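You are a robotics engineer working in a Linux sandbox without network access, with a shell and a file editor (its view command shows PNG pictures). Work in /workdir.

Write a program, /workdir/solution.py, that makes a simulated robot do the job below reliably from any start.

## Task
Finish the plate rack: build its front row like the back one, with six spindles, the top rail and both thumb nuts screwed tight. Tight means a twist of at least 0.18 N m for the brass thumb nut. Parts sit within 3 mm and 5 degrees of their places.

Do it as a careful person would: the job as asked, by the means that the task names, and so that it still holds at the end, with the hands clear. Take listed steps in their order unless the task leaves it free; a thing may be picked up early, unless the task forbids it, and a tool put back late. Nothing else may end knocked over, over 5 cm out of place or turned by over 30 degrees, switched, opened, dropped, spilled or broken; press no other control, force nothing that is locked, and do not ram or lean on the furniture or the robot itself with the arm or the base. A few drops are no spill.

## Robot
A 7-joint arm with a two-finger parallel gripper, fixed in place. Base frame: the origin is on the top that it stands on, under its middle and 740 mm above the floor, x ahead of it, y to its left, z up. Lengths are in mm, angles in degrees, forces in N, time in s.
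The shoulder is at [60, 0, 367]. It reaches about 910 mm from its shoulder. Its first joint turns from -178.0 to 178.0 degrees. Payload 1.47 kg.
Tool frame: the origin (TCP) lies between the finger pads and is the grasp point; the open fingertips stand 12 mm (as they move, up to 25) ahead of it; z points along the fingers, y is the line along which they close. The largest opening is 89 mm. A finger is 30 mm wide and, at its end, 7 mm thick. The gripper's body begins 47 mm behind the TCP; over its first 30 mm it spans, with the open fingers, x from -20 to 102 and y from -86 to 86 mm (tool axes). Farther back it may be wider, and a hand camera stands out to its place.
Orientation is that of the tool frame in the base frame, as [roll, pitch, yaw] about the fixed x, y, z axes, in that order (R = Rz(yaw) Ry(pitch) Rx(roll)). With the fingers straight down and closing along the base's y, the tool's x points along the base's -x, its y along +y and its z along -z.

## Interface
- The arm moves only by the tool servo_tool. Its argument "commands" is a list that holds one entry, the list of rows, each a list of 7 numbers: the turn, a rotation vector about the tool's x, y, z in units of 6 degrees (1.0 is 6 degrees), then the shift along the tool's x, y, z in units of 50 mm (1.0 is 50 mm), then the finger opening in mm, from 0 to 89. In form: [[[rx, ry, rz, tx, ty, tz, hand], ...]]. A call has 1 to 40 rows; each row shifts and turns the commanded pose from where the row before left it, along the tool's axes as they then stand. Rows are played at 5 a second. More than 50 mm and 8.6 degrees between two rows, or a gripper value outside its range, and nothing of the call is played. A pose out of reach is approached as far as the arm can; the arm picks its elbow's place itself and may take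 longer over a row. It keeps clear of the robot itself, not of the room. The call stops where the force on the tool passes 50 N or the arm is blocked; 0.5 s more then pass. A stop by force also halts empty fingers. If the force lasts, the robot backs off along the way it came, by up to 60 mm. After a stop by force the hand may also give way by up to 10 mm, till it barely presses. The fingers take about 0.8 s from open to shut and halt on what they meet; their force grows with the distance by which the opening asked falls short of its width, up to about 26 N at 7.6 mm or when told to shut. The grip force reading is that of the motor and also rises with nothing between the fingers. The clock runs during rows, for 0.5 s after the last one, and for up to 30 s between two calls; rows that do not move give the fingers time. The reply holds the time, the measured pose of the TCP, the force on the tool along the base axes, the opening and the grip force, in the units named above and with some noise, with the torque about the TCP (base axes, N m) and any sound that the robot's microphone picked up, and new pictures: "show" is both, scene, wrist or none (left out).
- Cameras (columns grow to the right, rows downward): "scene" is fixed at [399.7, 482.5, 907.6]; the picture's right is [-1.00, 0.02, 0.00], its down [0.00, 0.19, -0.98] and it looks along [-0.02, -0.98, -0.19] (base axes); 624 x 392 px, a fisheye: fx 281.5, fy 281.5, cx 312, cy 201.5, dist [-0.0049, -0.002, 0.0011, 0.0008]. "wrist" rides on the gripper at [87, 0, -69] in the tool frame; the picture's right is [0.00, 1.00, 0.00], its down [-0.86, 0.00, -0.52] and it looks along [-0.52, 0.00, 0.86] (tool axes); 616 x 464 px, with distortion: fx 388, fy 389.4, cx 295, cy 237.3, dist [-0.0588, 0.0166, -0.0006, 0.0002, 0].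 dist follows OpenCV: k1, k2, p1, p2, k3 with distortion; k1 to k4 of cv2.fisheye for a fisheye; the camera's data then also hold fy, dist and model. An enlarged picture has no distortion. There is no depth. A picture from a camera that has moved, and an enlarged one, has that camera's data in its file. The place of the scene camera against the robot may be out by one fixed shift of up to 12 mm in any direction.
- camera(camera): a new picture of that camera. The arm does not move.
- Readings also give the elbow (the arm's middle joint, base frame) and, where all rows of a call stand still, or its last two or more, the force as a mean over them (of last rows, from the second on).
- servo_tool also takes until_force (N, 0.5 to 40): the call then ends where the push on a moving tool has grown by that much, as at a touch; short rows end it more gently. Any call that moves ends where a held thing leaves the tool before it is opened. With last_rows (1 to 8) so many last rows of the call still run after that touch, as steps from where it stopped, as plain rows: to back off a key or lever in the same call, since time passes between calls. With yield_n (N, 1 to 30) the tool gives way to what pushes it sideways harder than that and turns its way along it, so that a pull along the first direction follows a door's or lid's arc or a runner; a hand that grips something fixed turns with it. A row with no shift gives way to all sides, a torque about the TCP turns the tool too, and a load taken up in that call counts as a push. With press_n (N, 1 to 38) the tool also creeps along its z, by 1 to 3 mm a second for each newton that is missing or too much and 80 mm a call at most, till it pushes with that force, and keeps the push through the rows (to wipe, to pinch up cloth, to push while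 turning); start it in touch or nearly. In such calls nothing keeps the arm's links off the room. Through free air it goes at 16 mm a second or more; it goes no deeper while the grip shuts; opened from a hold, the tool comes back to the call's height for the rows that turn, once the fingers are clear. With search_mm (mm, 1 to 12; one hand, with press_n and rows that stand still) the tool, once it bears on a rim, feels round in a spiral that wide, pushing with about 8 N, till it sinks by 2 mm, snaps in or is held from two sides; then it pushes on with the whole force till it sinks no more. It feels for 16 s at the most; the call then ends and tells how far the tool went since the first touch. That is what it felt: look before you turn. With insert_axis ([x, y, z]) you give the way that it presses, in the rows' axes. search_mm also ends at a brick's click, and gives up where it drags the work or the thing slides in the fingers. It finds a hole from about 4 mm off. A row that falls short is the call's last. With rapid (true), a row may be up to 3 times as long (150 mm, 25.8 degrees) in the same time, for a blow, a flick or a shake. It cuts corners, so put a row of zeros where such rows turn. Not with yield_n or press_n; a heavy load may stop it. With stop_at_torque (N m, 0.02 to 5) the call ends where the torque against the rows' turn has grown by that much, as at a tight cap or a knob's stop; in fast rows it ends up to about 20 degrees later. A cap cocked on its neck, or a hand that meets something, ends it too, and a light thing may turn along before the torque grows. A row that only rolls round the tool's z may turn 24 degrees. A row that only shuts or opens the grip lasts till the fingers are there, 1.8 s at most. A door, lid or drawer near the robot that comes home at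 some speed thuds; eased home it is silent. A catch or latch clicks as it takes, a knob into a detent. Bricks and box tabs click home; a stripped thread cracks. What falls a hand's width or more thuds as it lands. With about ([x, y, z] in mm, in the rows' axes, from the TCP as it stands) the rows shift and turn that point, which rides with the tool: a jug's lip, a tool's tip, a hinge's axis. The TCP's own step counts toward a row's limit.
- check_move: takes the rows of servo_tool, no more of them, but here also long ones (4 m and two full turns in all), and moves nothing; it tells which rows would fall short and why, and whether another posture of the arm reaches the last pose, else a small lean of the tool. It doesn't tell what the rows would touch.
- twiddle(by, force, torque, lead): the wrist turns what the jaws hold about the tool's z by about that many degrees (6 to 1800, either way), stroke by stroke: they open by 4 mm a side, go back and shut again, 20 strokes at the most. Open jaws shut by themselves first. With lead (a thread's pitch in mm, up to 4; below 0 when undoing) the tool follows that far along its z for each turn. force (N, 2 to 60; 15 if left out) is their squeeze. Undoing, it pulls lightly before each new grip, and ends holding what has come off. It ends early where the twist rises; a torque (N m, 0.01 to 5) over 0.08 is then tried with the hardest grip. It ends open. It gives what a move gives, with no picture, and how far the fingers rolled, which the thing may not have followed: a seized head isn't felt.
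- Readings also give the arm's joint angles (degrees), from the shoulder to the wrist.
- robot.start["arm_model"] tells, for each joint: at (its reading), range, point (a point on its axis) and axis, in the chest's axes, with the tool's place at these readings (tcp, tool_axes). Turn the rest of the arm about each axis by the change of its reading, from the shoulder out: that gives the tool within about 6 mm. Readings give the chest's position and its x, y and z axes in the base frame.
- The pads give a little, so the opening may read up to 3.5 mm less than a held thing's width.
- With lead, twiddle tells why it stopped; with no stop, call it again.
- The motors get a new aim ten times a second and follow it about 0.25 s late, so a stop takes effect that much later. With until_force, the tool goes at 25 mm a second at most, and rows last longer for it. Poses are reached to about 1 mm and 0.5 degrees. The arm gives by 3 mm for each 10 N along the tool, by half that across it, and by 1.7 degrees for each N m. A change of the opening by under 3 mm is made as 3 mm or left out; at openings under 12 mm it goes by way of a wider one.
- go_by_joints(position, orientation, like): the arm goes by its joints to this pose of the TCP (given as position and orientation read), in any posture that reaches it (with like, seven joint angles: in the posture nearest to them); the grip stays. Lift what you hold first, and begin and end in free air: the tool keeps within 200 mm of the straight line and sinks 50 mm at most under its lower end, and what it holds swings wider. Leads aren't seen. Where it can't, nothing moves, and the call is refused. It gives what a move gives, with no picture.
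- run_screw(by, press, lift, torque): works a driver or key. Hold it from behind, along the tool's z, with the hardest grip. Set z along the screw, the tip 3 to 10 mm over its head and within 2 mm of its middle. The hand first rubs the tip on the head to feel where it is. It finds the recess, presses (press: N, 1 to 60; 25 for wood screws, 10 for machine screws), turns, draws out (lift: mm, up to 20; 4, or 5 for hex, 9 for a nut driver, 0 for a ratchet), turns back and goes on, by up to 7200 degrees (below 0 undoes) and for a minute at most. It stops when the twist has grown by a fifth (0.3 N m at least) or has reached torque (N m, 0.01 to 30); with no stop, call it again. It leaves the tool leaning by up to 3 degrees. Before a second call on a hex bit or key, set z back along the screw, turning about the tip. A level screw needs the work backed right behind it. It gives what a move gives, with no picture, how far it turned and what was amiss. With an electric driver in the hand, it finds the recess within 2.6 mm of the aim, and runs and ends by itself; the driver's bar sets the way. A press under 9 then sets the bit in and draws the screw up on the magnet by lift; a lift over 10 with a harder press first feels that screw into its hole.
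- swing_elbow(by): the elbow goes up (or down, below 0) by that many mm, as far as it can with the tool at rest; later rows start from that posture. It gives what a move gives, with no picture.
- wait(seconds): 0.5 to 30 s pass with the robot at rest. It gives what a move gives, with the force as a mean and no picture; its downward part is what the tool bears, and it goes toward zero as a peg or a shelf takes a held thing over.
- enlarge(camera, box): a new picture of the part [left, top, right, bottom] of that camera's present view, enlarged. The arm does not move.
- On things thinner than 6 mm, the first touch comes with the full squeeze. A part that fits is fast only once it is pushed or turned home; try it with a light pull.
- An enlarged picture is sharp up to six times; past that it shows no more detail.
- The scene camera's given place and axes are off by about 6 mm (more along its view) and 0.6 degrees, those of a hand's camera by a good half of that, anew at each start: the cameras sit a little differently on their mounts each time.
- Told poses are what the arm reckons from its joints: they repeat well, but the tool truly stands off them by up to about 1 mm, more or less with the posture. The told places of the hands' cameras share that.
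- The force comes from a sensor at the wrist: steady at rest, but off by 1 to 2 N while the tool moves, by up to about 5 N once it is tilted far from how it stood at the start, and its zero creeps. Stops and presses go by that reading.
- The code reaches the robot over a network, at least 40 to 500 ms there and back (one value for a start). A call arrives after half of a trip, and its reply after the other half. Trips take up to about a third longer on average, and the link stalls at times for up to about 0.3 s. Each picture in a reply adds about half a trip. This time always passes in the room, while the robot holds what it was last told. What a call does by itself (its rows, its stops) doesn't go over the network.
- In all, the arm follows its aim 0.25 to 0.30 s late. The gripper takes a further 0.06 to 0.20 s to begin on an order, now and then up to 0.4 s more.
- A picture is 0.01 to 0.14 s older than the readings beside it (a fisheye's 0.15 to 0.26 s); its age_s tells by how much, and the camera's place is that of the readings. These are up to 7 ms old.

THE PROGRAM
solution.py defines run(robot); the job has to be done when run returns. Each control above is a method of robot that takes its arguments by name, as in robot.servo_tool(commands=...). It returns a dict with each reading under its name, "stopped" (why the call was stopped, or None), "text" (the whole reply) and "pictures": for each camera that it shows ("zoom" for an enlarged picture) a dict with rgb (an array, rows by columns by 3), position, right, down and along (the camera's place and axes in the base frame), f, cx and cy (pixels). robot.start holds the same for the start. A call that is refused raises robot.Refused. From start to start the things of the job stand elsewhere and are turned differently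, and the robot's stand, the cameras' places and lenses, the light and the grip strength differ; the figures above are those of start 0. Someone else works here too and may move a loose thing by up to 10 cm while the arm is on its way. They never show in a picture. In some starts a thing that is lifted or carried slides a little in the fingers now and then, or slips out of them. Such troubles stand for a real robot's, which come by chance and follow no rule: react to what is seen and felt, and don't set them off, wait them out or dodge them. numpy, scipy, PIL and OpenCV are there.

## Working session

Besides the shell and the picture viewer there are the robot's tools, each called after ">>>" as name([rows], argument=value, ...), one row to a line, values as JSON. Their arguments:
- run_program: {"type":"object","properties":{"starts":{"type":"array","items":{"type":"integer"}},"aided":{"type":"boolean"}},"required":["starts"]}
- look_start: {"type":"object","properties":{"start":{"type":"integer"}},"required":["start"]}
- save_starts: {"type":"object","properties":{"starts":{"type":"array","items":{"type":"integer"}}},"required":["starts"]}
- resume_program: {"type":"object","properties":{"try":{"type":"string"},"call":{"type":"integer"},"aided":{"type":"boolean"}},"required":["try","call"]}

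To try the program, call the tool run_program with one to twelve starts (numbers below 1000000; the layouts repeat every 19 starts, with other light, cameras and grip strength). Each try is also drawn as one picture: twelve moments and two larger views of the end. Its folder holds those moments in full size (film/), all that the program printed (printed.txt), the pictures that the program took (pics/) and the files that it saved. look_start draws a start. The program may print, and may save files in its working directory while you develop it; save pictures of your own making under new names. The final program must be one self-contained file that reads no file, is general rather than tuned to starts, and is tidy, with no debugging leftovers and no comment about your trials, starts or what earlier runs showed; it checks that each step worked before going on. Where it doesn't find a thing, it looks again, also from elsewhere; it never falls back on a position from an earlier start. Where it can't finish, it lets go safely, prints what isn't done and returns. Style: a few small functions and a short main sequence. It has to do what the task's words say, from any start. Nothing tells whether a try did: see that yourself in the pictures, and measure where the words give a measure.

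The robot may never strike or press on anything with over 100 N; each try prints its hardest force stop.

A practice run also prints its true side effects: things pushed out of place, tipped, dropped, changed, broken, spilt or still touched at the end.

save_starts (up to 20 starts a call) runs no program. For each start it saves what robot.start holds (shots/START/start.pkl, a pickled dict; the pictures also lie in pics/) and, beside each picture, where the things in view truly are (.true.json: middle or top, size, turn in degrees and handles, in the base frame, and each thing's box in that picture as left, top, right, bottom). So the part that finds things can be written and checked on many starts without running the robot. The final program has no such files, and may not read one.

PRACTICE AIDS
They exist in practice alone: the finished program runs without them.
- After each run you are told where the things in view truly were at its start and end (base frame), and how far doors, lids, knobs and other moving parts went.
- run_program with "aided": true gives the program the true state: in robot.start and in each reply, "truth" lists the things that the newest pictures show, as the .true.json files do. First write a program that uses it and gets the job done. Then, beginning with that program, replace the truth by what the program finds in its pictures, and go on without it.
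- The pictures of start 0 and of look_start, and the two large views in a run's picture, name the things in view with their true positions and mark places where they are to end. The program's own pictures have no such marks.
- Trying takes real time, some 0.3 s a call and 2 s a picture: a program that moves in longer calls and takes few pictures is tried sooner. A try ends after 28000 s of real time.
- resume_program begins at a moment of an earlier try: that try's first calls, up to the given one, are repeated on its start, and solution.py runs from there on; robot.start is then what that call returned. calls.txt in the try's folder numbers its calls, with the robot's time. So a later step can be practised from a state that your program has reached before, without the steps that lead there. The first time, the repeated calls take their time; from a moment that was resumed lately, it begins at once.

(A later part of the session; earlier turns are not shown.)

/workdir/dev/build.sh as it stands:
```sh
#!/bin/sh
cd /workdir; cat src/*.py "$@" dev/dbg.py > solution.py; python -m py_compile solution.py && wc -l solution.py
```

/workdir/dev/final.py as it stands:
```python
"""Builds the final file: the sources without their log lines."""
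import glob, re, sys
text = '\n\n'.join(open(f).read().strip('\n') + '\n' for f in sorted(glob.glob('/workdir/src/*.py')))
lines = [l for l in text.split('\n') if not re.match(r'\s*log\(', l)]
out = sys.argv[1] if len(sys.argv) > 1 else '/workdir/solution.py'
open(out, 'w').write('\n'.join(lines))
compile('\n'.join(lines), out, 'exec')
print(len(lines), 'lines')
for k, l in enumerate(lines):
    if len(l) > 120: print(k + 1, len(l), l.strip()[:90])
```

>>> run_program(starts=[284,300,301,302,303,304,305,306,307,308,309,310])

```text
start 284: the program ran to its end; ended at 950 s after 475 calls; force stops 0; side effects: none; picture: runs/085_start284/film.png
truly, at the start (base frame, mm): plate rack middle [344.0, 158.0, 111.0], turned -89.0 degrees; maple spindle middle [266.0, 398.0, 100.0], turned -89.0 degrees; maple spindle middle [336.0, 398.0, 100.0], turned -89.0 degrees; maple spindle middle [406.0, 399.0, 100.0], turned -89.0 degrees; maple spindle middle [271.0, -82.0, 100.0], turned -89.0 degrees; maple spindle middle [341.0, -82.0, 100.0], turned -89.0 degrees; maple spindle middle [411.0, -81.0, 100.0], turned -89.0 degrees; walnut top rail middle [189.0, 157.0, 33.0], turned -89.0 degrees; brass thumb nut middle [198.0, 412.0, 22.0], turned 54.0 degrees; brass thumb nut middle [196.0, -83.0, 22.0], turned -89.0 degrees; plate rack kit board middle [309.0, 158.0, 19.0], turned -89.0 degrees
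truly, at the end (base frame, mm): plate rack middle [342.0, 157.0, 111.0], turned -90.0 degrees; maple spindle middle [281.0, 220.0, 104.0], turned -104.0 degrees; maple spindle middle [281.0, 178.0, 104.0], turned -102.0 degrees; maple spindle middle [281.0, 262.0, 104.0], turned -90.0 degrees; maple spindle middle [282.0, 94.0, 104.0], turned -45.0 degrees; maple spindle middle [282.0, 136.0, 104.0], turned -45.0 degrees; maple spindle middle [282.0, 52.0, 104.0], turned -30.0 degrees; walnut top rail middle [281.0, 157.0, 183.0], turned -90.0 degrees; brass thumb nut middle [281.0, 304.0, 200.0], turned 22.0 degrees; brass thumb nut middle [282.0, 10.0, 200.0], turned -61.0 degrees; plate rack kit board middle [309.0, 158.0, 19.0], turned -89.0 degrees
The front row is built and both thumb nuts are tight.
end 475 950.2

start 300: the program ran to its end; ended at 934 s after 460 calls; force stops 0; side effects: none; picture: runs/085_start300/film.png
truly, at the start (base frame, mm): plate rack middle [585.0, 88.0, 231.0], turned 87.0 degrees; maple spindle middle [646.0, -156.0, 220.0], turned 87.0 degrees; maple spindle middle [576.0, -152.0, 220.0], turned 87.0 degrees; maple spindle middle [506.0, -148.0, 220.0], turned 87.0 degrees; maple spindle middle [674.0, 323.0, 220.0], turned 87.0 degrees; maple spindle middle [604.0, 327.0, 220.0], turned 87.0 degrees; maple spindle middle [534.0, 331.0, 220.0], turned 87.0 degrees; walnut top rail middle [740.0, 79.0, 153.0], turned 87.0 degrees; brass thumb nut middle [721.0, -161.0, 142.0], turned 87.0 degrees; brass thumb nut middle [749.0, 319.0, 142.0], turned 87.0 degrees; cup hinge middle [430.0, -285.0, 142.0], turned 85.0 degrees; cup hinge middle [380.0, -283.0, 142.0], turned 92.0 degrees; cup hinge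 middle [328.0, -287.0, 142.0], turned 93.0 degrees; cup hinge middle [433.0, -358.0, 142.0], turned 88.0 degrees; cup hinge middle [381.0, -362.0, 142.0], turned 91.0 degrees; cup hinge middle [330.0, -360.0, 142.0], turned 85.0 degrees
truly, at the end (base frame, mm): plate rack middle [585.0, 88.0, 231.0], turned 87.0 degrees; maple spindle middle [641.0, 21.0, 224.0], turned 131.0 degrees; maple spindle middle [644.0, 63.0, 224.0], turned 132.0 degrees; maple spindle middle [639.0, -21.0, 224.0], turned 71.0 degrees; maple spindle middle [649.0, 147.0, 224.0], turned 86.0 degrees; maple spindle middle [647.0, 105.0, 224.0], turned 86.0 degrees; maple spindle middle [652.0, 189.0, 224.0], turned 71.0 degrees; walnut top rail middle [645.0, 83.0, 303.0], turned 86.0 degrees; brass thumb nut middle [636.0, -63.0, 320.0], turned 82.0 degrees; brass thumb nut middle [654.0, 231.0, 320.0], turned 95.0 degrees; plate rack kit board middle [620.0, 86.0, 139.0], turned 87.0 degrees
The front row is built and both thumb nuts are tight.
end 460 934.4

start 301: the program ran to its end; ended at 969 s after 473 calls; force stops 0; side effects: none; picture: runs/085_start301/film.png
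truly, at the start (base frame, mm): plate rack middle [550.0, 68.0, 111.0], turned -135.0 degrees; maple spindle middle [665.0, 292.0, 100.0], turned -135.0 degrees; maple spindle middle [714.0, 243.0, 100.0], turned -135.0 degrees; maple spindle middle [764.0, 194.0, 100.0], turned -135.0 degrees; maple spindle middle [328.0, -50.0, 100.0], turned -135.0 degrees; maple spindle middle [378.0, -99.0, 100.0], turned -135.0 degrees; maple spindle middle [427.0, -148.0, 100.0], turned -135.0 degrees; walnut top rail middle [439.0, 177.0, 33.0], turned -135.0 degrees; brass thumb nut middle [274.0, 3.0, 22.0], turned -135.0 degrees
truly, at the end (base frame, mm): plate rack middle [548.0, 68.0, 111.0], turned -135.0 degrees; maple spindle middle [550.0, 155.0, 104.0], turned -165.0 degrees; maple spindle middle [520.0, 125.0, 104.0], turned -162.0 degrees; maple spindle middle [579.0, 185.0, 104.0], turned -150.0 degrees; maple spindle middle [461.0, 66.0, 104.0], turned -120.0 degrees; maple spindle middle [490.0, 95.0, 104.0], turned -120.0 degrees; maple spindle middle [431.0, 36.0, 104.0], turned -104.0 degrees; walnut top rail middle [505.0, 110.0, 183.0], turned -135.0 degrees; brass thumb nut middle [609.0, 215.0, 200.0], turned -152.0 degrees; brass thumb nut middle [402.0, 6.0, 200.0], turned -106.0 degrees; plate rack kit board middle [525.0, 93.0, 19.0], turned -135.0 degrees
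The front row is built and both thumb nuts are tight.
end 473 969.3

start 302: the program ran to its end; ended at 1110 s after 482 calls; force stops 0; side effects: none; picture: runs/085_start302/film.png
truly, at the start (base frame, mm): plate rack middle [414.0, 417.0, 111.0], turned -89.0 degrees; maple spindle middle [335.0, 656.0, 100.0], turned -89.0 degrees; maple spindle middle [405.0, 657.0, 100.0], turned -89.0 degrees; maple spindle middle [475.0, 658.0, 100.0], turned -89.0 degrees; maple spindle middle [343.0, 176.0, 100.0], turned -89.0 degrees; maple spindle middle [413.0, 177.0, 100.0], turned -89.0 degrees; maple spindle middle [483.0, 178.0, 100.0], turned -89.0 degrees; walnut top rail middle [259.0, 415.0, 33.0], turned -89.0 degrees; brass thumb nut middle [268.0, 175.0, 22.0], turned -89.0 degrees; plate rack kit board middle [379.0, 416.0, 19.0], turned -89.0 degrees
truly, at the end (base frame, mm): plate rack middle [414.0, 417.0, 111.0], turned -89.0 degrees; maple spindle middle [353.0, 479.0, 104.0], turned -104.0 degrees; maple spindle middle [353.0, 437.0, 104.0], turned -14.0 degrees; maple spindle middle [352.0, 521.0, 104.0], turned -120.0 degrees; maple spindle middle [355.0, 353.0, 104.0], turned -75.0 degrees; maple spindle middle [354.0, 395.0, 104.0], turned -75.0 degrees; maple spindle middle [355.0, 311.0, 104.0], turned -59.0 degrees; walnut top rail middle [354.0, 416.0, 183.0], turned -89.0 degrees; brass thumb nut middle [351.0, 563.0, 200.0], turned 17.0 degrees; brass thumb nut middle [356.0, 269.0, 200.0], turned -77.0 degrees; plate rack kit board middle [379.0, 416.0, 19.0], turned -89.0 degrees
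Trouble: the spindle does not sit in its place.
The front row is built and both thumb nuts are tight.
end 482 1109.3

start 303: the program ran to its end; ended at 980 s after 462 calls; force stops 0; side effects: none; picture: runs/085_start303/film.png
truly, at the start (base frame, mm): plate rack middle [344.0, 158.0, 111.0], turned -89.0 degrees; maple spindle middle [266.0, 398.0, 100.0], turned -89.0 degrees; maple spindle middle [336.0, 398.0, 100.0], turned -89.0 degrees; maple spindle middle [406.0, 399.0, 100.0], turned -89.0 degrees; maple spindle middle [271.0, -82.0, 100.0], turned -89.0 degrees; maple spindle middle [341.0, -82.0, 100.0], turned -89.0 degrees; maple spindle middle [411.0, -81.0, 100.0], turned -89.0 degrees; walnut top rail middle [189.0, 157.0, 33.0], turned -89.0 degrees; brass thumb nut middle [196.0, -83.0, 22.0], turned -89.0 degrees; cup hinge middle [520.0, 535.0, 22.0], turned -94.0 degrees
truly, at the end (base frame, mm): plate rack middle [342.0, 158.0, 111.0], turned -90.0 degrees; maple spindle middle [281.0, 221.0, 104.0], turned -104.0 degrees; maple spindle middle [281.0, 179.0, 104.0], turned -104.0 degrees; maple spindle middle [281.0, 263.0, 104.0], turned -90.0 degrees; maple spindle middle [282.0, 95.0, 104.0], turned -46.0 degrees; maple spindle middle [282.0, 137.0, 104.0], turned -45.0 degrees; maple spindle middle [283.0, 53.0, 104.0], turned -30.0 degrees; walnut top rail middle [281.0, 158.0, 183.0], turned -90.0 degrees; brass thumb nut middle [281.0, 305.0, 200.0], turned 40.0 degrees; brass thumb nut middle [283.0, 11.0, 200.0], turned -63.0 degrees; plate rack kit board middle [309.0, 158.0, 19.0], turned -89.0 degrees
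The front row is built and both thumb nuts are tight.
end 462 979.8

start 304: the program ran to its end; ended at 995 s after 464 calls; force stops 0; side effects: none; picture: runs/085_start304/film.png
truly, at the start (base frame, mm): plate rack middle [574.0, 78.0, 231.0], turned 90.0 degrees; maple spindle middle [648.0, -163.0, 220.0], turned 90.0 degrees; maple spindle middle [578.0, -162.0, 220.0], turned 90.0 degrees; maple spindle middle [508.0, -162.0, 220.0], turned 90.0 degrees; maple spindle middle [650.0, 317.0, 220.0], turned 90.0 degrees; maple spindle middle [580.0, 318.0, 220.0], turned 90.0 degrees; maple spindle middle [510.0, 318.0, 220.0], turned 90.0 degrees; walnut top rail middle [729.0, 77.0, 153.0], turned 90.0 degrees; brass thumb nut middle [723.0, -163.0, 142.0], turned 90.0 degrees; brass thumb nut middle [725.0, 317.0, 142.0], turned 90.0 degrees
truly, at the end (base frame, mm): plate rack middle [574.0, 77.0, 231.0], turned 90.0 degrees; maple spindle middle [634.0, 14.0, 224.0], turned 134.0 degrees; maple spindle middle [634.0, 56.0, 224.0], turned 134.0 degrees; maple spindle middle [633.0, -28.0, 224.0], turned 75.0 degrees; maple spindle middle [634.0, 140.0, 224.0], turned 90.0 degrees; maple spindle middle [634.0, 98.0, 224.0], turned 89.0 degrees; maple spindle middle [634.0, 182.0, 224.0], turned 89.0 degrees; walnut top rail middle [634.0, 77.0, 303.0], turned 90.0 degrees; brass thumb nut middle [633.0, -70.0, 320.0], turned 84.0 degrees; brass thumb nut middle [635.0, 224.0, 320.0], turned 66.0 degrees; plate rack kit board middle [609.0, 77.0, 139.0], turned 90.0 degrees
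The front row is built and both thumb nuts are tight.
end 464 994.4

start 305: the program ran to its end; ended at 1029 s after 484 calls; force stops 0; side effects: none; picture: runs/085_start305/film.png
truly, at the start (base frame, mm): plate rack middle [562.0, 88.0, 231.0], turned 91.0 degrees; maple spindle middle [639.0, -152.0, 220.0], turned 91.0 degrees; maple spindle middle [569.0, -152.0, 220.0], turned 91.0 degrees; maple spindle middle [499.0, -153.0, 220.0], turned 91.0 degrees; maple spindle middle [635.0, 328.0, 220.0], turned 91.0 degrees; maple spindle middle [565.0, 328.0, 220.0], turned 91.0 degrees; maple spindle middle [495.0, 327.0, 220.0], turned 91.0 degrees; walnut top rail middle [717.0, 89.0, 153.0], turned 91.0 degrees; brass thumb nut middle [714.0, -151.0, 142.0], turned 91.0 degrees; brass thumb nut middle [710.0, 329.0, 142.0], turned 91.0 degrees; plate rack kit board middle [597.0, 88.0, 139.0], turned 91.0 degrees; cup hinge middle [380.0, -283.0, 142.0], turned 92.0 degrees; cup hinge middle [430.0, -285.0, 142.0], turned 85.0 degrees; cup hinge middle [328.0, -287.0, 142.0], turned 93.0 degrees
truly, at the end (base frame, mm): plate rack middle [562.0, 88.0, 231.0], turned 91.0 degrees; maple spindle middle [622.0, 25.0, 224.0], turned 136.0 degrees; maple spindle middle [621.0, 67.0, 224.0], turned 135.0 degrees; maple spindle middle [622.0, -17.0, 224.0], turned 73.0 degrees; maple spindle middle [621.0, 151.0, 224.0], turned 90.0 degrees; maple spindle middle [621.0, 109.0, 224.0], turned 87.0 degrees; maple spindle middle [620.0, 193.0, 224.0], turned 90.0 degrees; walnut top rail middle [621.0, 88.0, 303.0], turned 91.0 degrees; brass thumb nut middle [623.0, -59.0, 320.0], turned 102.0 degrees; brass thumb nut middle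 [620.0, 235.0, 320.0], turned 67.0 degrees; plate rack kit board middle [597.0, 88.0, 139.0], turned 91.0 degrees
The front row is built and both thumb nuts are tight.
end 484 1029.0

start 306: the program ran to its end; ended at 971 s after 459 calls; force stops 0; side effects: none; picture: runs/085_start306/film.png
truly, at the start (base frame, mm): plate rack middle [358.0, 155.0, 111.0], turned -92.0 degrees; maple spindle middle [292.0, 398.0, 100.0], turned -92.0 degrees; maple spindle middle [362.0, 395.0, 100.0], turned -92.0 degrees; maple spindle middle [432.0, 393.0, 100.0], turned -92.0 degrees; maple spindle middle [275.0, -82.0, 100.0], turned -92.0 degrees; maple spindle middle [344.0, -84.0, 100.0], turned -92.0 degrees; maple spindle middle [414.0, -87.0, 100.0], turned -92.0 degrees; walnut top rail middle [203.0, 161.0, 33.0], turned -92.0 degrees; brass thumb nut middle [217.0, 401.0, 22.0], turned -92.0 degrees; brass thumb nut middle [200.0, -79.0, 22.0], turned -92.0 degrees; plate rack kit board middle [323.0, 157.0, 19.0], turned -92.0 degrees
truly, at the end (base frame, mm): plate rack middle [357.0, 155.0, 111.0], turned -92.0 degrees; maple spindle middle [300.0, 220.0, 104.0], turned -107.0 degrees; maple spindle middle [298.0, 178.0, 104.0], turned -106.0 degrees; maple spindle middle [301.0, 262.0, 104.0], turned -92.0 degrees; maple spindle middle [295.0, 94.0, 104.0], turned -51.0 degrees; maple spindle middle [297.0, 136.0, 104.0], turned -48.0 degrees; maple spindle middle [293.0, 52.0, 104.0], turned -34.0 degrees; walnut top rail middle [297.0, 156.0, 183.0], turned -92.0 degrees; brass thumb nut middle [303.0, 304.0, 200.0], turned -109.0 degrees; brass thumb nut middle [292.0, 10.0, 200.0], turned -78.0 degrees; plate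 rack kit board middle [323.0, 157.0, 19.0], turned -92.0 degrees
The front row is built and both thumb nuts are tight.
end 459 970.4

start 307: the program ran to its end; ended at 987 s after 515 calls; force stops 0; side effects: none; picture: runs/085_start307/film.png
truly, at the start (base frame, mm): plate rack middle [350.0, 427.0, 111.0], turned -93.0 degrees; maple spindle middle [289.0, 670.0, 100.0], turned -93.0 degrees; maple spindle middle [359.0, 667.0, 100.0], turned -93.0 degrees; maple spindle middle [428.0, 663.0, 100.0], turned -93.0 degrees; maple spindle middle [262.0, 191.0, 100.0], turned -93.0 degrees; maple spindle middle [332.0, 187.0, 100.0], turned -93.0 degrees; maple spindle middle [402.0, 183.0, 100.0], turned -93.0 degrees; walnut top rail middle [196.0, 435.0, 33.0], turned -93.0 degrees; brass thumb nut middle [214.0, 674.0, 22.0], turned -93.0 degrees; brass thumb nut middle [188.0, 195.0, 22.0], turned -93.0 degrees; plate rack kit board middle [316.0, 429.0, 19.0], turned -93.0 degrees
truly, at the end (base frame, mm): plate rack middle [350.0, 427.0, 111.0], turned -93.0 degrees; maple spindle middle [293.0, 493.0, 104.0], turned -123.0 degrees; maple spindle middle [291.0, 451.0, 104.0], turned -123.0 degrees; maple spindle middle [296.0, 535.0, 104.0], turned -123.0 degrees; maple spindle middle [287.0, 367.0, 104.0], turned -93.0 degrees; maple spindle middle [289.0, 409.0, 104.0], turned -93.0 degrees; maple spindle middle [285.0, 325.0, 104.0], turned -79.0 degrees; walnut top rail middle [290.0, 430.0, 183.0], turned -93.0 degrees; brass thumb nut middle [298.0, 576.0, 200.0], turned -121.0 degrees; brass thumb nut middle [283.0, 283.0, 200.0], turned -63.0 degrees; plate rack kit board middle [316.0, 429.0, 19.0], turned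 -93.0 degrees
Trouble: the spindle does not sit in its place.
Trouble: the fingers are empty.
The front row is built and both thumb nuts are tight.
end 515 987.1

start 308: the program ran to its end; ended at 986 s after 514 calls; force stops 0; side effects: none; picture: runs/085_start308/film.png
truly, at the start (base frame, mm): plate rack middle [583.0, 180.0, 231.0], turned 91.0 degrees; maple spindle middle [661.0, -59.0, 220.0], turned 91.0 degrees; maple spindle middle [591.0, -60.0, 220.0], turned 91.0 degrees; maple spindle middle [521.0, -61.0, 220.0], turned 91.0 degrees; maple spindle middle [655.0, 421.0, 220.0], turned 91.0 degrees; maple spindle middle [585.0, 420.0, 220.0], turned 91.0 degrees; maple spindle middle [515.0, 419.0, 220.0], turned 91.0 degrees; walnut top rail middle [738.0, 182.0, 153.0], turned 91.0 degrees; brass thumb nut middle [736.0, -58.0, 142.0], turned 91.0 degrees; brass thumb nut middle [730.0, 422.0, 142.0], turned 91.0 degrees
truly, at the end (base frame, mm): plate rack middle [583.0, 180.0, 231.0], turned 91.0 degrees; maple spindle middle [644.0, 117.0, 224.0], turned 121.0 degrees; maple spindle middle [643.0, 159.0, 224.0], turned 121.0 degrees; maple spindle middle [644.0, 75.0, 224.0], turned 149.0 degrees; maple spindle middle [642.0, 243.0, 224.0], turned 91.0 degrees; maple spindle middle [643.0, 201.0, 224.0], turned 76.0 degrees; maple spindle middle [642.0, 286.0, 224.0], turned 91.0 degrees; walnut top rail middle [643.0, 180.0, 303.0], turned 91.0 degrees; brass thumb nut middle [644.0, 33.0, 320.0], turned 95.0 degrees; brass thumb nut middle [641.0, 327.0, 320.0], turned 91.0 degrees; plate rack kit board middle [618.0, 180.0, 139.0], turned 91.0 degrees
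Trouble: the fingers are empty.
The front row is built and both thumb nuts are tight.
end 514 985.6

start 309: the program ran to its end; ended at 848 s after 464 calls; force stops 0; side effects: none; picture: runs/085_start309/film.png
truly, at the start (base frame, mm): plate rack middle [401.0, -331.0, 111.0], turned 180.0 degrees; maple spindle middle [641.0, -257.0, 100.0], turned 180.0 degrees; maple spindle middle [641.0, -327.0, 100.0], turned 180.0 degrees; maple spindle middle [641.0, -397.0, 100.0], turned 180.0 degrees; maple spindle middle [161.0, -255.0, 100.0], turned 180.0 degrees; maple spindle middle [161.0, -325.0, 100.0], turned 180.0 degrees; maple spindle middle [161.0, -395.0, 100.0], turned 180.0 degrees; walnut top rail middle [401.0, -176.0, 33.0], turned 180.0 degrees; brass thumb nut middle [641.0, -182.0, 22.0], turned 180.0 degrees; brass thumb nut middle [161.0, -180.0, 22.0], turned 180.0 degrees
truly, at the end (base frame, mm): plate rack middle [400.0, -331.0, 111.0], turned 180.0 degrees; maple spindle middle [464.0, -271.0, 104.0], turned 165.0 degrees; maple spindle middle [422.0, -271.0, 104.0], turned 166.0 degrees; maple spindle middle [506.0, -271.0, 104.0], turned 165.0 degrees; maple spindle middle [338.0, -270.0, 104.0], turned -150.0 degrees; maple spindle middle [380.0, -271.0, 104.0], turned -149.0 degrees; maple spindle middle [296.0, -270.0, 104.0], turned -150.0 degrees; walnut top rail middle [401.0, -270.0, 183.0], turned 180.0 degrees; brass thumb nut middle [548.0, -271.0, 200.0], turned 162.0 degrees; brass thumb nut middle [254.0, -270.0, 200.0], turned -156.0 degrees; plate rack kit board middle [401.0, -296.0, 19.0], turned 180.0 degrees
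The front row is built and both thumb nuts are tight.
end 464 847.8

start 310: the program ran to its end; ended at 1004 s after 457 calls; force stops 0; side effects: none; picture: runs/085_start310/film.png
truly, at the start (base frame, mm): plate rack middle [350.0, 406.0, 111.0], turned -90.0 degrees; maple spindle middle [277.0, 646.0, 100.0], turned -90.0 degrees; maple spindle middle [347.0, 646.0, 100.0], turned -90.0 degrees; maple spindle middle [417.0, 646.0, 100.0], turned -90.0 degrees; maple spindle middle [274.0, 166.0, 100.0], turned -90.0 degrees; maple spindle middle [344.0, 166.0, 100.0], turned -90.0 degrees; maple spindle middle [414.0, 166.0, 100.0], turned -90.0 degrees; walnut top rail middle [195.0, 407.0, 33.0], turned -90.0 degrees; brass thumb nut middle [202.0, 647.0, 22.0], turned -90.0 degrees; brass thumb nut middle [199.0, 167.0, 22.0], turned -90.0 degrees; plate rack kit board middle [315.0, 406.0, 19.0], turned -90.0 degrees
truly, at the end (base frame, mm): plate rack middle [351.0, 405.0, 111.0], turned -90.0 degrees; maple spindle middle [291.0, 468.0, 104.0], turned -124.0 degrees; maple spindle middle [291.0, 426.0, 104.0], turned -119.0 degrees; maple spindle middle [291.0, 510.0, 104.0], turned -96.0 degrees; maple spindle middle [290.0, 342.0, 104.0], turned -90.0 degrees; maple spindle middle [291.0, 384.0, 104.0], turned -76.0 degrees; maple spindle middle [290.0, 300.0, 104.0], turned -76.0 degrees; walnut top rail middle [290.0, 405.0, 183.0], turned -90.0 degrees; brass thumb nut middle [292.0, 552.0, 200.0], turned -108.0 degrees; brass thumb nut middle [290.0, 258.0, 200.0], turned -61.0 degrees; plate rack kit board middle [315.0, 406.0, 19.0], turned -90.0 degrees
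The front row is built and both thumb nuts are tight.
end 457 1003.5
```

```bash
cd /workdir; cp -r src dev/src_v14; python dev/final.py dev/final_v14.py; python dev/final.py; wc -l solution.py; cmp solution.py dev/final_v14.py; for r in 302 307 308; do echo == $r; grep -E -B3 -A6 "TROUBLE" runs/085_start$r/log.txt | cut -c1-260; done
```

```text
1837 lines
1837 lines
1836 solution.py
== 302
[197 320s] socket 0.93 [ 0.1 -0.7 -0. ]
[199 329s] lowered spindle True -0.6 [-0.2, -0.2, 0.3]
[202 333s] confirm spindle 0.78 [-6.2 -2.8  0. ] 
[202 333s] TROUBLE the spindle does not sit in its place [ 25. -62. 226.] []
[209 341s] recheck marks 7
[209 341s] recheck 7 0.04 [ 0.1 -0.  -0. ] [ 0.  0. -0.]
[223 363s] standing 0.6 [-5.5 -2.7 -0.1] 
[228 368s] HOLE free
[231 371s] option spindle 0 0.01 margin 4 r 329.0 lean 0.0 roll -0.0 at [  2.  -3. 131.] span 258.0 [ 0. 33.  1.]
[235 379s] hover spindle 0.75 [-0.1 -0.2  0. ]
== 307
[114 143s] socket 0.92 [-0.  -0.3 -0. ]
[117 152s] lowered spindle True 0.4 [0.8, 0.9, 0.3]
[120 155s] confirm spindle 0.64 [3.4 3.9 0. ] 
[120 155s] TROUBLE the spindle does not sit in its place [-63. -60. 226.] []
[127 159s] recheck marks 10
[127 159s] recheck 10 0.09 [ 0.3 -0.2  0. ] [ 0.  0. -0.]
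[140 175s] standing 0.46 [ 4.5  4.5 -0.1] 
[145 178s] HOLE free
[148 180s] option spindle 0 0.43 margin 4 r 768.0 lean 24.0 roll 0.0 at [-16.   9. 135.] span 598.0 [-3. 33.  7.]
[151 186s] hover spindle 0.73 [-1.1  0.2  0. ]
--
[360 436s] recheck 6 0.05 [-0.1  0.   0. ] [0. 0. 0.]
[363 438s] option thumb nut 0 0.11 margin 4 r 687.0 lean 12.0 roll 0.0 at [-0.  0.  5.] span 570.0 [-1. 29.  2.]
[367 450s] hover thumb nut 0.86 [-0.1 -0.  -0. ]
[374 460s] TROUBLE the fingers are empty [-235. -151.   29.] []
[383 469s] recheck marks 6
[383 469s] recheck 6 0.04 [0.2 0.2 0. ] [ 0.  0. -0.]
[385 471s] recheck marks 6
[385 471s] recheck 6 0.04 [-0.  -0.1  0. ] [ 0.  0. -0.]
[397 488s] search thumb nut [-235. -151.    0.] 4 [[-164.0, -111.0, 17.0], [-162.0, -111.0, 9.0], [-165.0, -113.0, 25.0], [-161.0, -110.0, 2.0]]
[410 507s] fallen thumb nut 0.75 1.33 tilt 0.0 
== 308
[319 352s] option top rail 0 1.15 margin 4 r 700.0 lean 12.0 roll -0.0 at [-0.  0. -4.] span 615.0 [ 13.  62. -86.]
[323 363s] hover top rail 0.82 [ 0.9 -0.2  0. ]
[328 372s]   ! servo_tool ['play', 'move', 'lift'] stopped in row 5: the held thing left the tool; the commanded pose is now the measured one {} [737.9, 176.2, 220.3] 0.0 
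[328 372s] TROUBLE the fingers are empty [  -5. -155.   87.] []
[337 381s] recheck marks 6
[337 381s] recheck 6 0.04 [0.3 0.3 0. ] [0. 0. 0.]
[339 383s] recheck marks 6
[339 383s] recheck 6 0.03 [ 0. -0.  0.] [0. 0. 0.]
[352 399s] search top rail [  -5. -156.    0.] 4 [[1.0, -154.0, 25.0], [1.0, -154.0, 33.0], [-1.0, -154.0, 17.0], [-7.0, -156.0, 9.0]]
[365 428s] fallen top rail 0.81 0.77 tilt 0.0 
```

```bash
cd /workdir; for d in runs/085_*; do echo "$d slid $(grep -c 'SLID [12]' $d/log.txt) joints $(grep -c go_by_joints $d/calls.txt) heard $(grep -c heard $d/log.txt) | $(grep twiddle $d/log.txt | sed -E 's/.*persist.\] (the twist)?.*rolled.: .([0-9-]+).*/\2\1/' | sed 's/the twist/T/' | tr '\n' ' ')"; done
```

```text
runs/085_start284 slid 0 joints 1 heard 0 | 1070 1070 30T 240 1010 860 330T 240 
runs/085_start300 slid 0 joints 0 heard 0 | 1090 1070 89T 104T 1060 1060 370T 240 
runs/085_start301 slid 0 joints 0 heard 0 | 1080 1080 1T 240 1060 1060 63T 240 
runs/085_start302 slid 0 joints 0 heard 0 | 1080 1060 20T 9T 1060 1060 40T 30T 
runs/085_start303 slid 0 joints 0 heard 0 | 1070 1070 37T 240 1010 1040 115T 240 
runs/085_start304 slid 0 joints 0 heard 0 | 1070 1070 27T 1T 1060 1060 40T 162T 
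runs/085_start305 slid 1 joints 0 heard 0 | 1090 1070 41T 20T 1070 1070 40T 172T 
runs/085_start306 slid 0 joints 0 heard 0 | 1050 1050 153T 240 920 950 293T 240 
runs/085_start307 slid 0 joints 0 heard 0 | 1080 1070 11T 240 1070 1070 41T 240 
runs/085_start308 slid 0 joints 0 heard 0 | 1080 1060 47T 201T 1060 1060 40T 213T 
runs/085_start309 slid 0 joints 0 heard 0 | 1090 1039T 10T 1050 1050 82T 1T 
runs/085_start310 slid 0 joints 0 heard 0 | 1070 1070 37T 240 1060 1080 30T 240 
```

```bash
cd /workdir; for r in 302 307; do echo == $r; grep -E "held spindle|felt|confirm|standing|lowered|socket|held top" runs/085_start$r/log.txt | cut -c1-160 | head -48; done
```

```text
== 302
[78 140s] held spindle 0.63 [0.6] [ 0.  -0.2  0.1] 
[79 140s] socket 0.94 [-0.3 -0.  -0. ]
[82 151s] lowered spindle True -0.2 [-0.6, -0.5, 1.2]
[85 155s] confirm spindle 0.6 [-0.  -0.7  0. ] 
[121 207s] held spindle 0.74 [0.8] [ 0.4 -0.3 -0.3] 
[122 207s] socket 0.93 [-0.2 -0.5  0. ]
[124 216s] lowered spindle True -0.3 [0.4, 0.2, 0.6]
[127 220s] confirm spindle 0.78 [-0.8 -0.4  0.1] 
[157 261s] held spindle 0.8 [0.8] [0.5 0.1 0. ] 
[158 261s] socket 0.94 [-0.2 -0.2 -0. ]
[161 272s] lowered spindle True -0.1 [0.5, 0.0, 0.9]
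[164 275s] confirm spindle 0.74 [-0.6 -0.   0.1] 
[196 320s] held spindle 0.82 [0.8] [ 0.3 -0.3 -0.8] 
[197 320s] socket 0.93 [ 0.1 -0.7 -0. ]
[199 329s] lowered spindle True -0.6 [-0.2, -0.2, 0.3]
[202 333s] confirm spindle 0.78 [-6.2 -2.8  0. ] 
[223 363s] standing 0.6 [-5.5 -2.7 -0.1] 
[258 414s] held spindle 0.79 [0.8] [ 0.3 -0.1 -0.7] 
[259 414s] socket 0.93 [ 0.3 -0.5 -0. ]
[262 425s] lowered spindle True -0.4 [0.3, 0.2, 0.6]
[265 429s] confirm spindle 0.86 [-0.7 -0.6  0.1] 
[298 474s] held spindle 0.74 [0.8] [ 0.5 -0.1 -0.4] 
[299 474s] socket 0.92 [ 0.2 -0.4  0. ]
[305 490s] lowered spindle True -0.7 [0.4, -0.7, 0.7]
[308 494s] confirm spindle 0.83 [-0.5 -0.4  0.1] 
[331 527s] standing 0.65 [ 0.1 -0.   0. ] 
[331 527s] standing 0.69 [ 0.  -0.1  0. ] 
[331 527s] standing 0.67 [ 0.1 -0.2  0. ] 
[331 527s] standing 0.61 [ 0.4 -0.1  0. ] 
[331 527s] standing 0.56 [ 0.2 -0.3  0. ] 
[331 527s] standing 0.65 [ 0.2 -0.1  0. ] 
[356 578s] held top rail 0.74 [ 0.4  0.2 -0. ] [ 0.  -0.2  0. ] 
[360 592s] lowered top rail True 0.1 [0.0, -0.2, -0.1]
[363 596s] confirm top rail 0.57 [ 0.3  0.  -0.3] 
[389 644s] socket 0.7 [-0.2 -0.5  0. ]
[392 652s] lowered thumb nut True -0.3 [0.3, -0.5, 0.4]
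[395 656s] confirm thumb nut 0.93 [-0.4  0.2  0. ] 
[444 896s] socket 0.79 [1.3 0.5 0. ]
[446 903s] lowered thumb nut True -0.2 [-0.5, -0.6, 0.3]
[449 907s] confirm thumb nut 0.83 [-0.5 -0.8  0.1] 
== 307
[69 94s] held spindle 0.65 [0.6] [ 0.3 -0.4  0.5] 
[70 94s] socket 0.89 [-0.3 -0.6 -0. ]
[74 104s] lowered spindle True 0.0 [0.2, 0.2, 1.3]
[77 107s] confirm spindle 0.75 [-1.1 -0.4  0.1] 
[113 143s] held spindle 0.59 [0.6] [ 0.9 -0.1  0.4] 
[114 143s] socket 0.92 [-0.  -0.3 -0. ]
[117 152s] lowered spindle True 0.4 [0.8, 0.9, 0.3]
[120 155s] confirm spindle 0.64 [3.4 3.9 0. ] 
[140 175s] standing 0.46 [ 4.5  4.5 -0.1] 
[170 206s] held spindle 0.51 [0.3] [ 0.8 -0.1  0.3] 
[171 206s] socket 0.78 [-0.3 -0.  -0. ]
[173 212s] lowered spindle True 0.2 [0.3, -0.2, 0.5]
[176 215s] confirm spindle 0.58 [-0.7 -0.2  0.1] 
[211 251s] held spindle 0.73 [0.6] [-0.1 -0.6 -0.7] 
[212 251s] socket 0.9 [ 0.6 -0.6 -0. ]
[215 260s] lowered spindle True -0.8 [0.6, 0.4, 1.5]
[218 263s] confirm spindle 0.75 [-0.8 -0.4  0.1] 
[251 296s] held spindle 0.6 [0.6] [-0.1 -0.4 -0.2] 
[252 296s] socket 0.89 [ 0.8 -0.4 -0. ]
[255 304s] lowered spindle True -0.4 [0.4, 0.2, 1.1]
[258 307s] confirm spindle 0.69 [-1.1 -0.6  0.1] 
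[293 341s] held spindle 0.64 [0.5] [-0.  -0.3  0.2] 
[294 341s] socket 0.88 [ 0.6 -0.3 -0. ]
[299 352s] lowered spindle True -0.0 [0.2, -0.4, 1.6]
[302 355s] confirm spindle 0.76 [-0.5 -0.5  0.1] 
[324 378s] standing 0.57 [0.1 0.4 0. ] 
[324 378s] standing 0.56 [0.  0.3 0. ] 
[324 378s] standing 0.52 [-0.2  0.1  0. ] 
[324 378s] standing 0.49 [0.1 0.1 0. ] 
[324 378s] standing 0.52 [0.2 0.  0. ] 
[324 378s] standing 0.58 [-0.3 -0.2  0. ] 
[346 415s] held top rail 0.65 [-0.3 -0.3  0. ] [ 0.   0.2 -0. ] 
[349 426s] lowered top rail True 0.1 [0.0, -0.4, 1.0]
[352 429s] confirm top rail 0.47 [-0.6  0.9 -0.4] 
[428 544s] socket 0.85 [ 0.7 -0.3  0. ]
[430 550s] lowered thumb nut True -0.4 [0.0, -0.5, 1.1]
[433 552s] confirm thumb nut 0.91 [-0.5  0.4 -0. ] 
[477 784s] socket 0.86 [ 1.4 -0.6  0. ]
[483 794s] lowered thumb nut True -0.8 [-0.1, -0.7, 1.2]
[486 797s] confirm thumb nut 0.94 [-0.6 -0.3 -0. ] 
```

```bash
cd /workdir; sh dev/build.sh
```

```text
1961 solution.py
```

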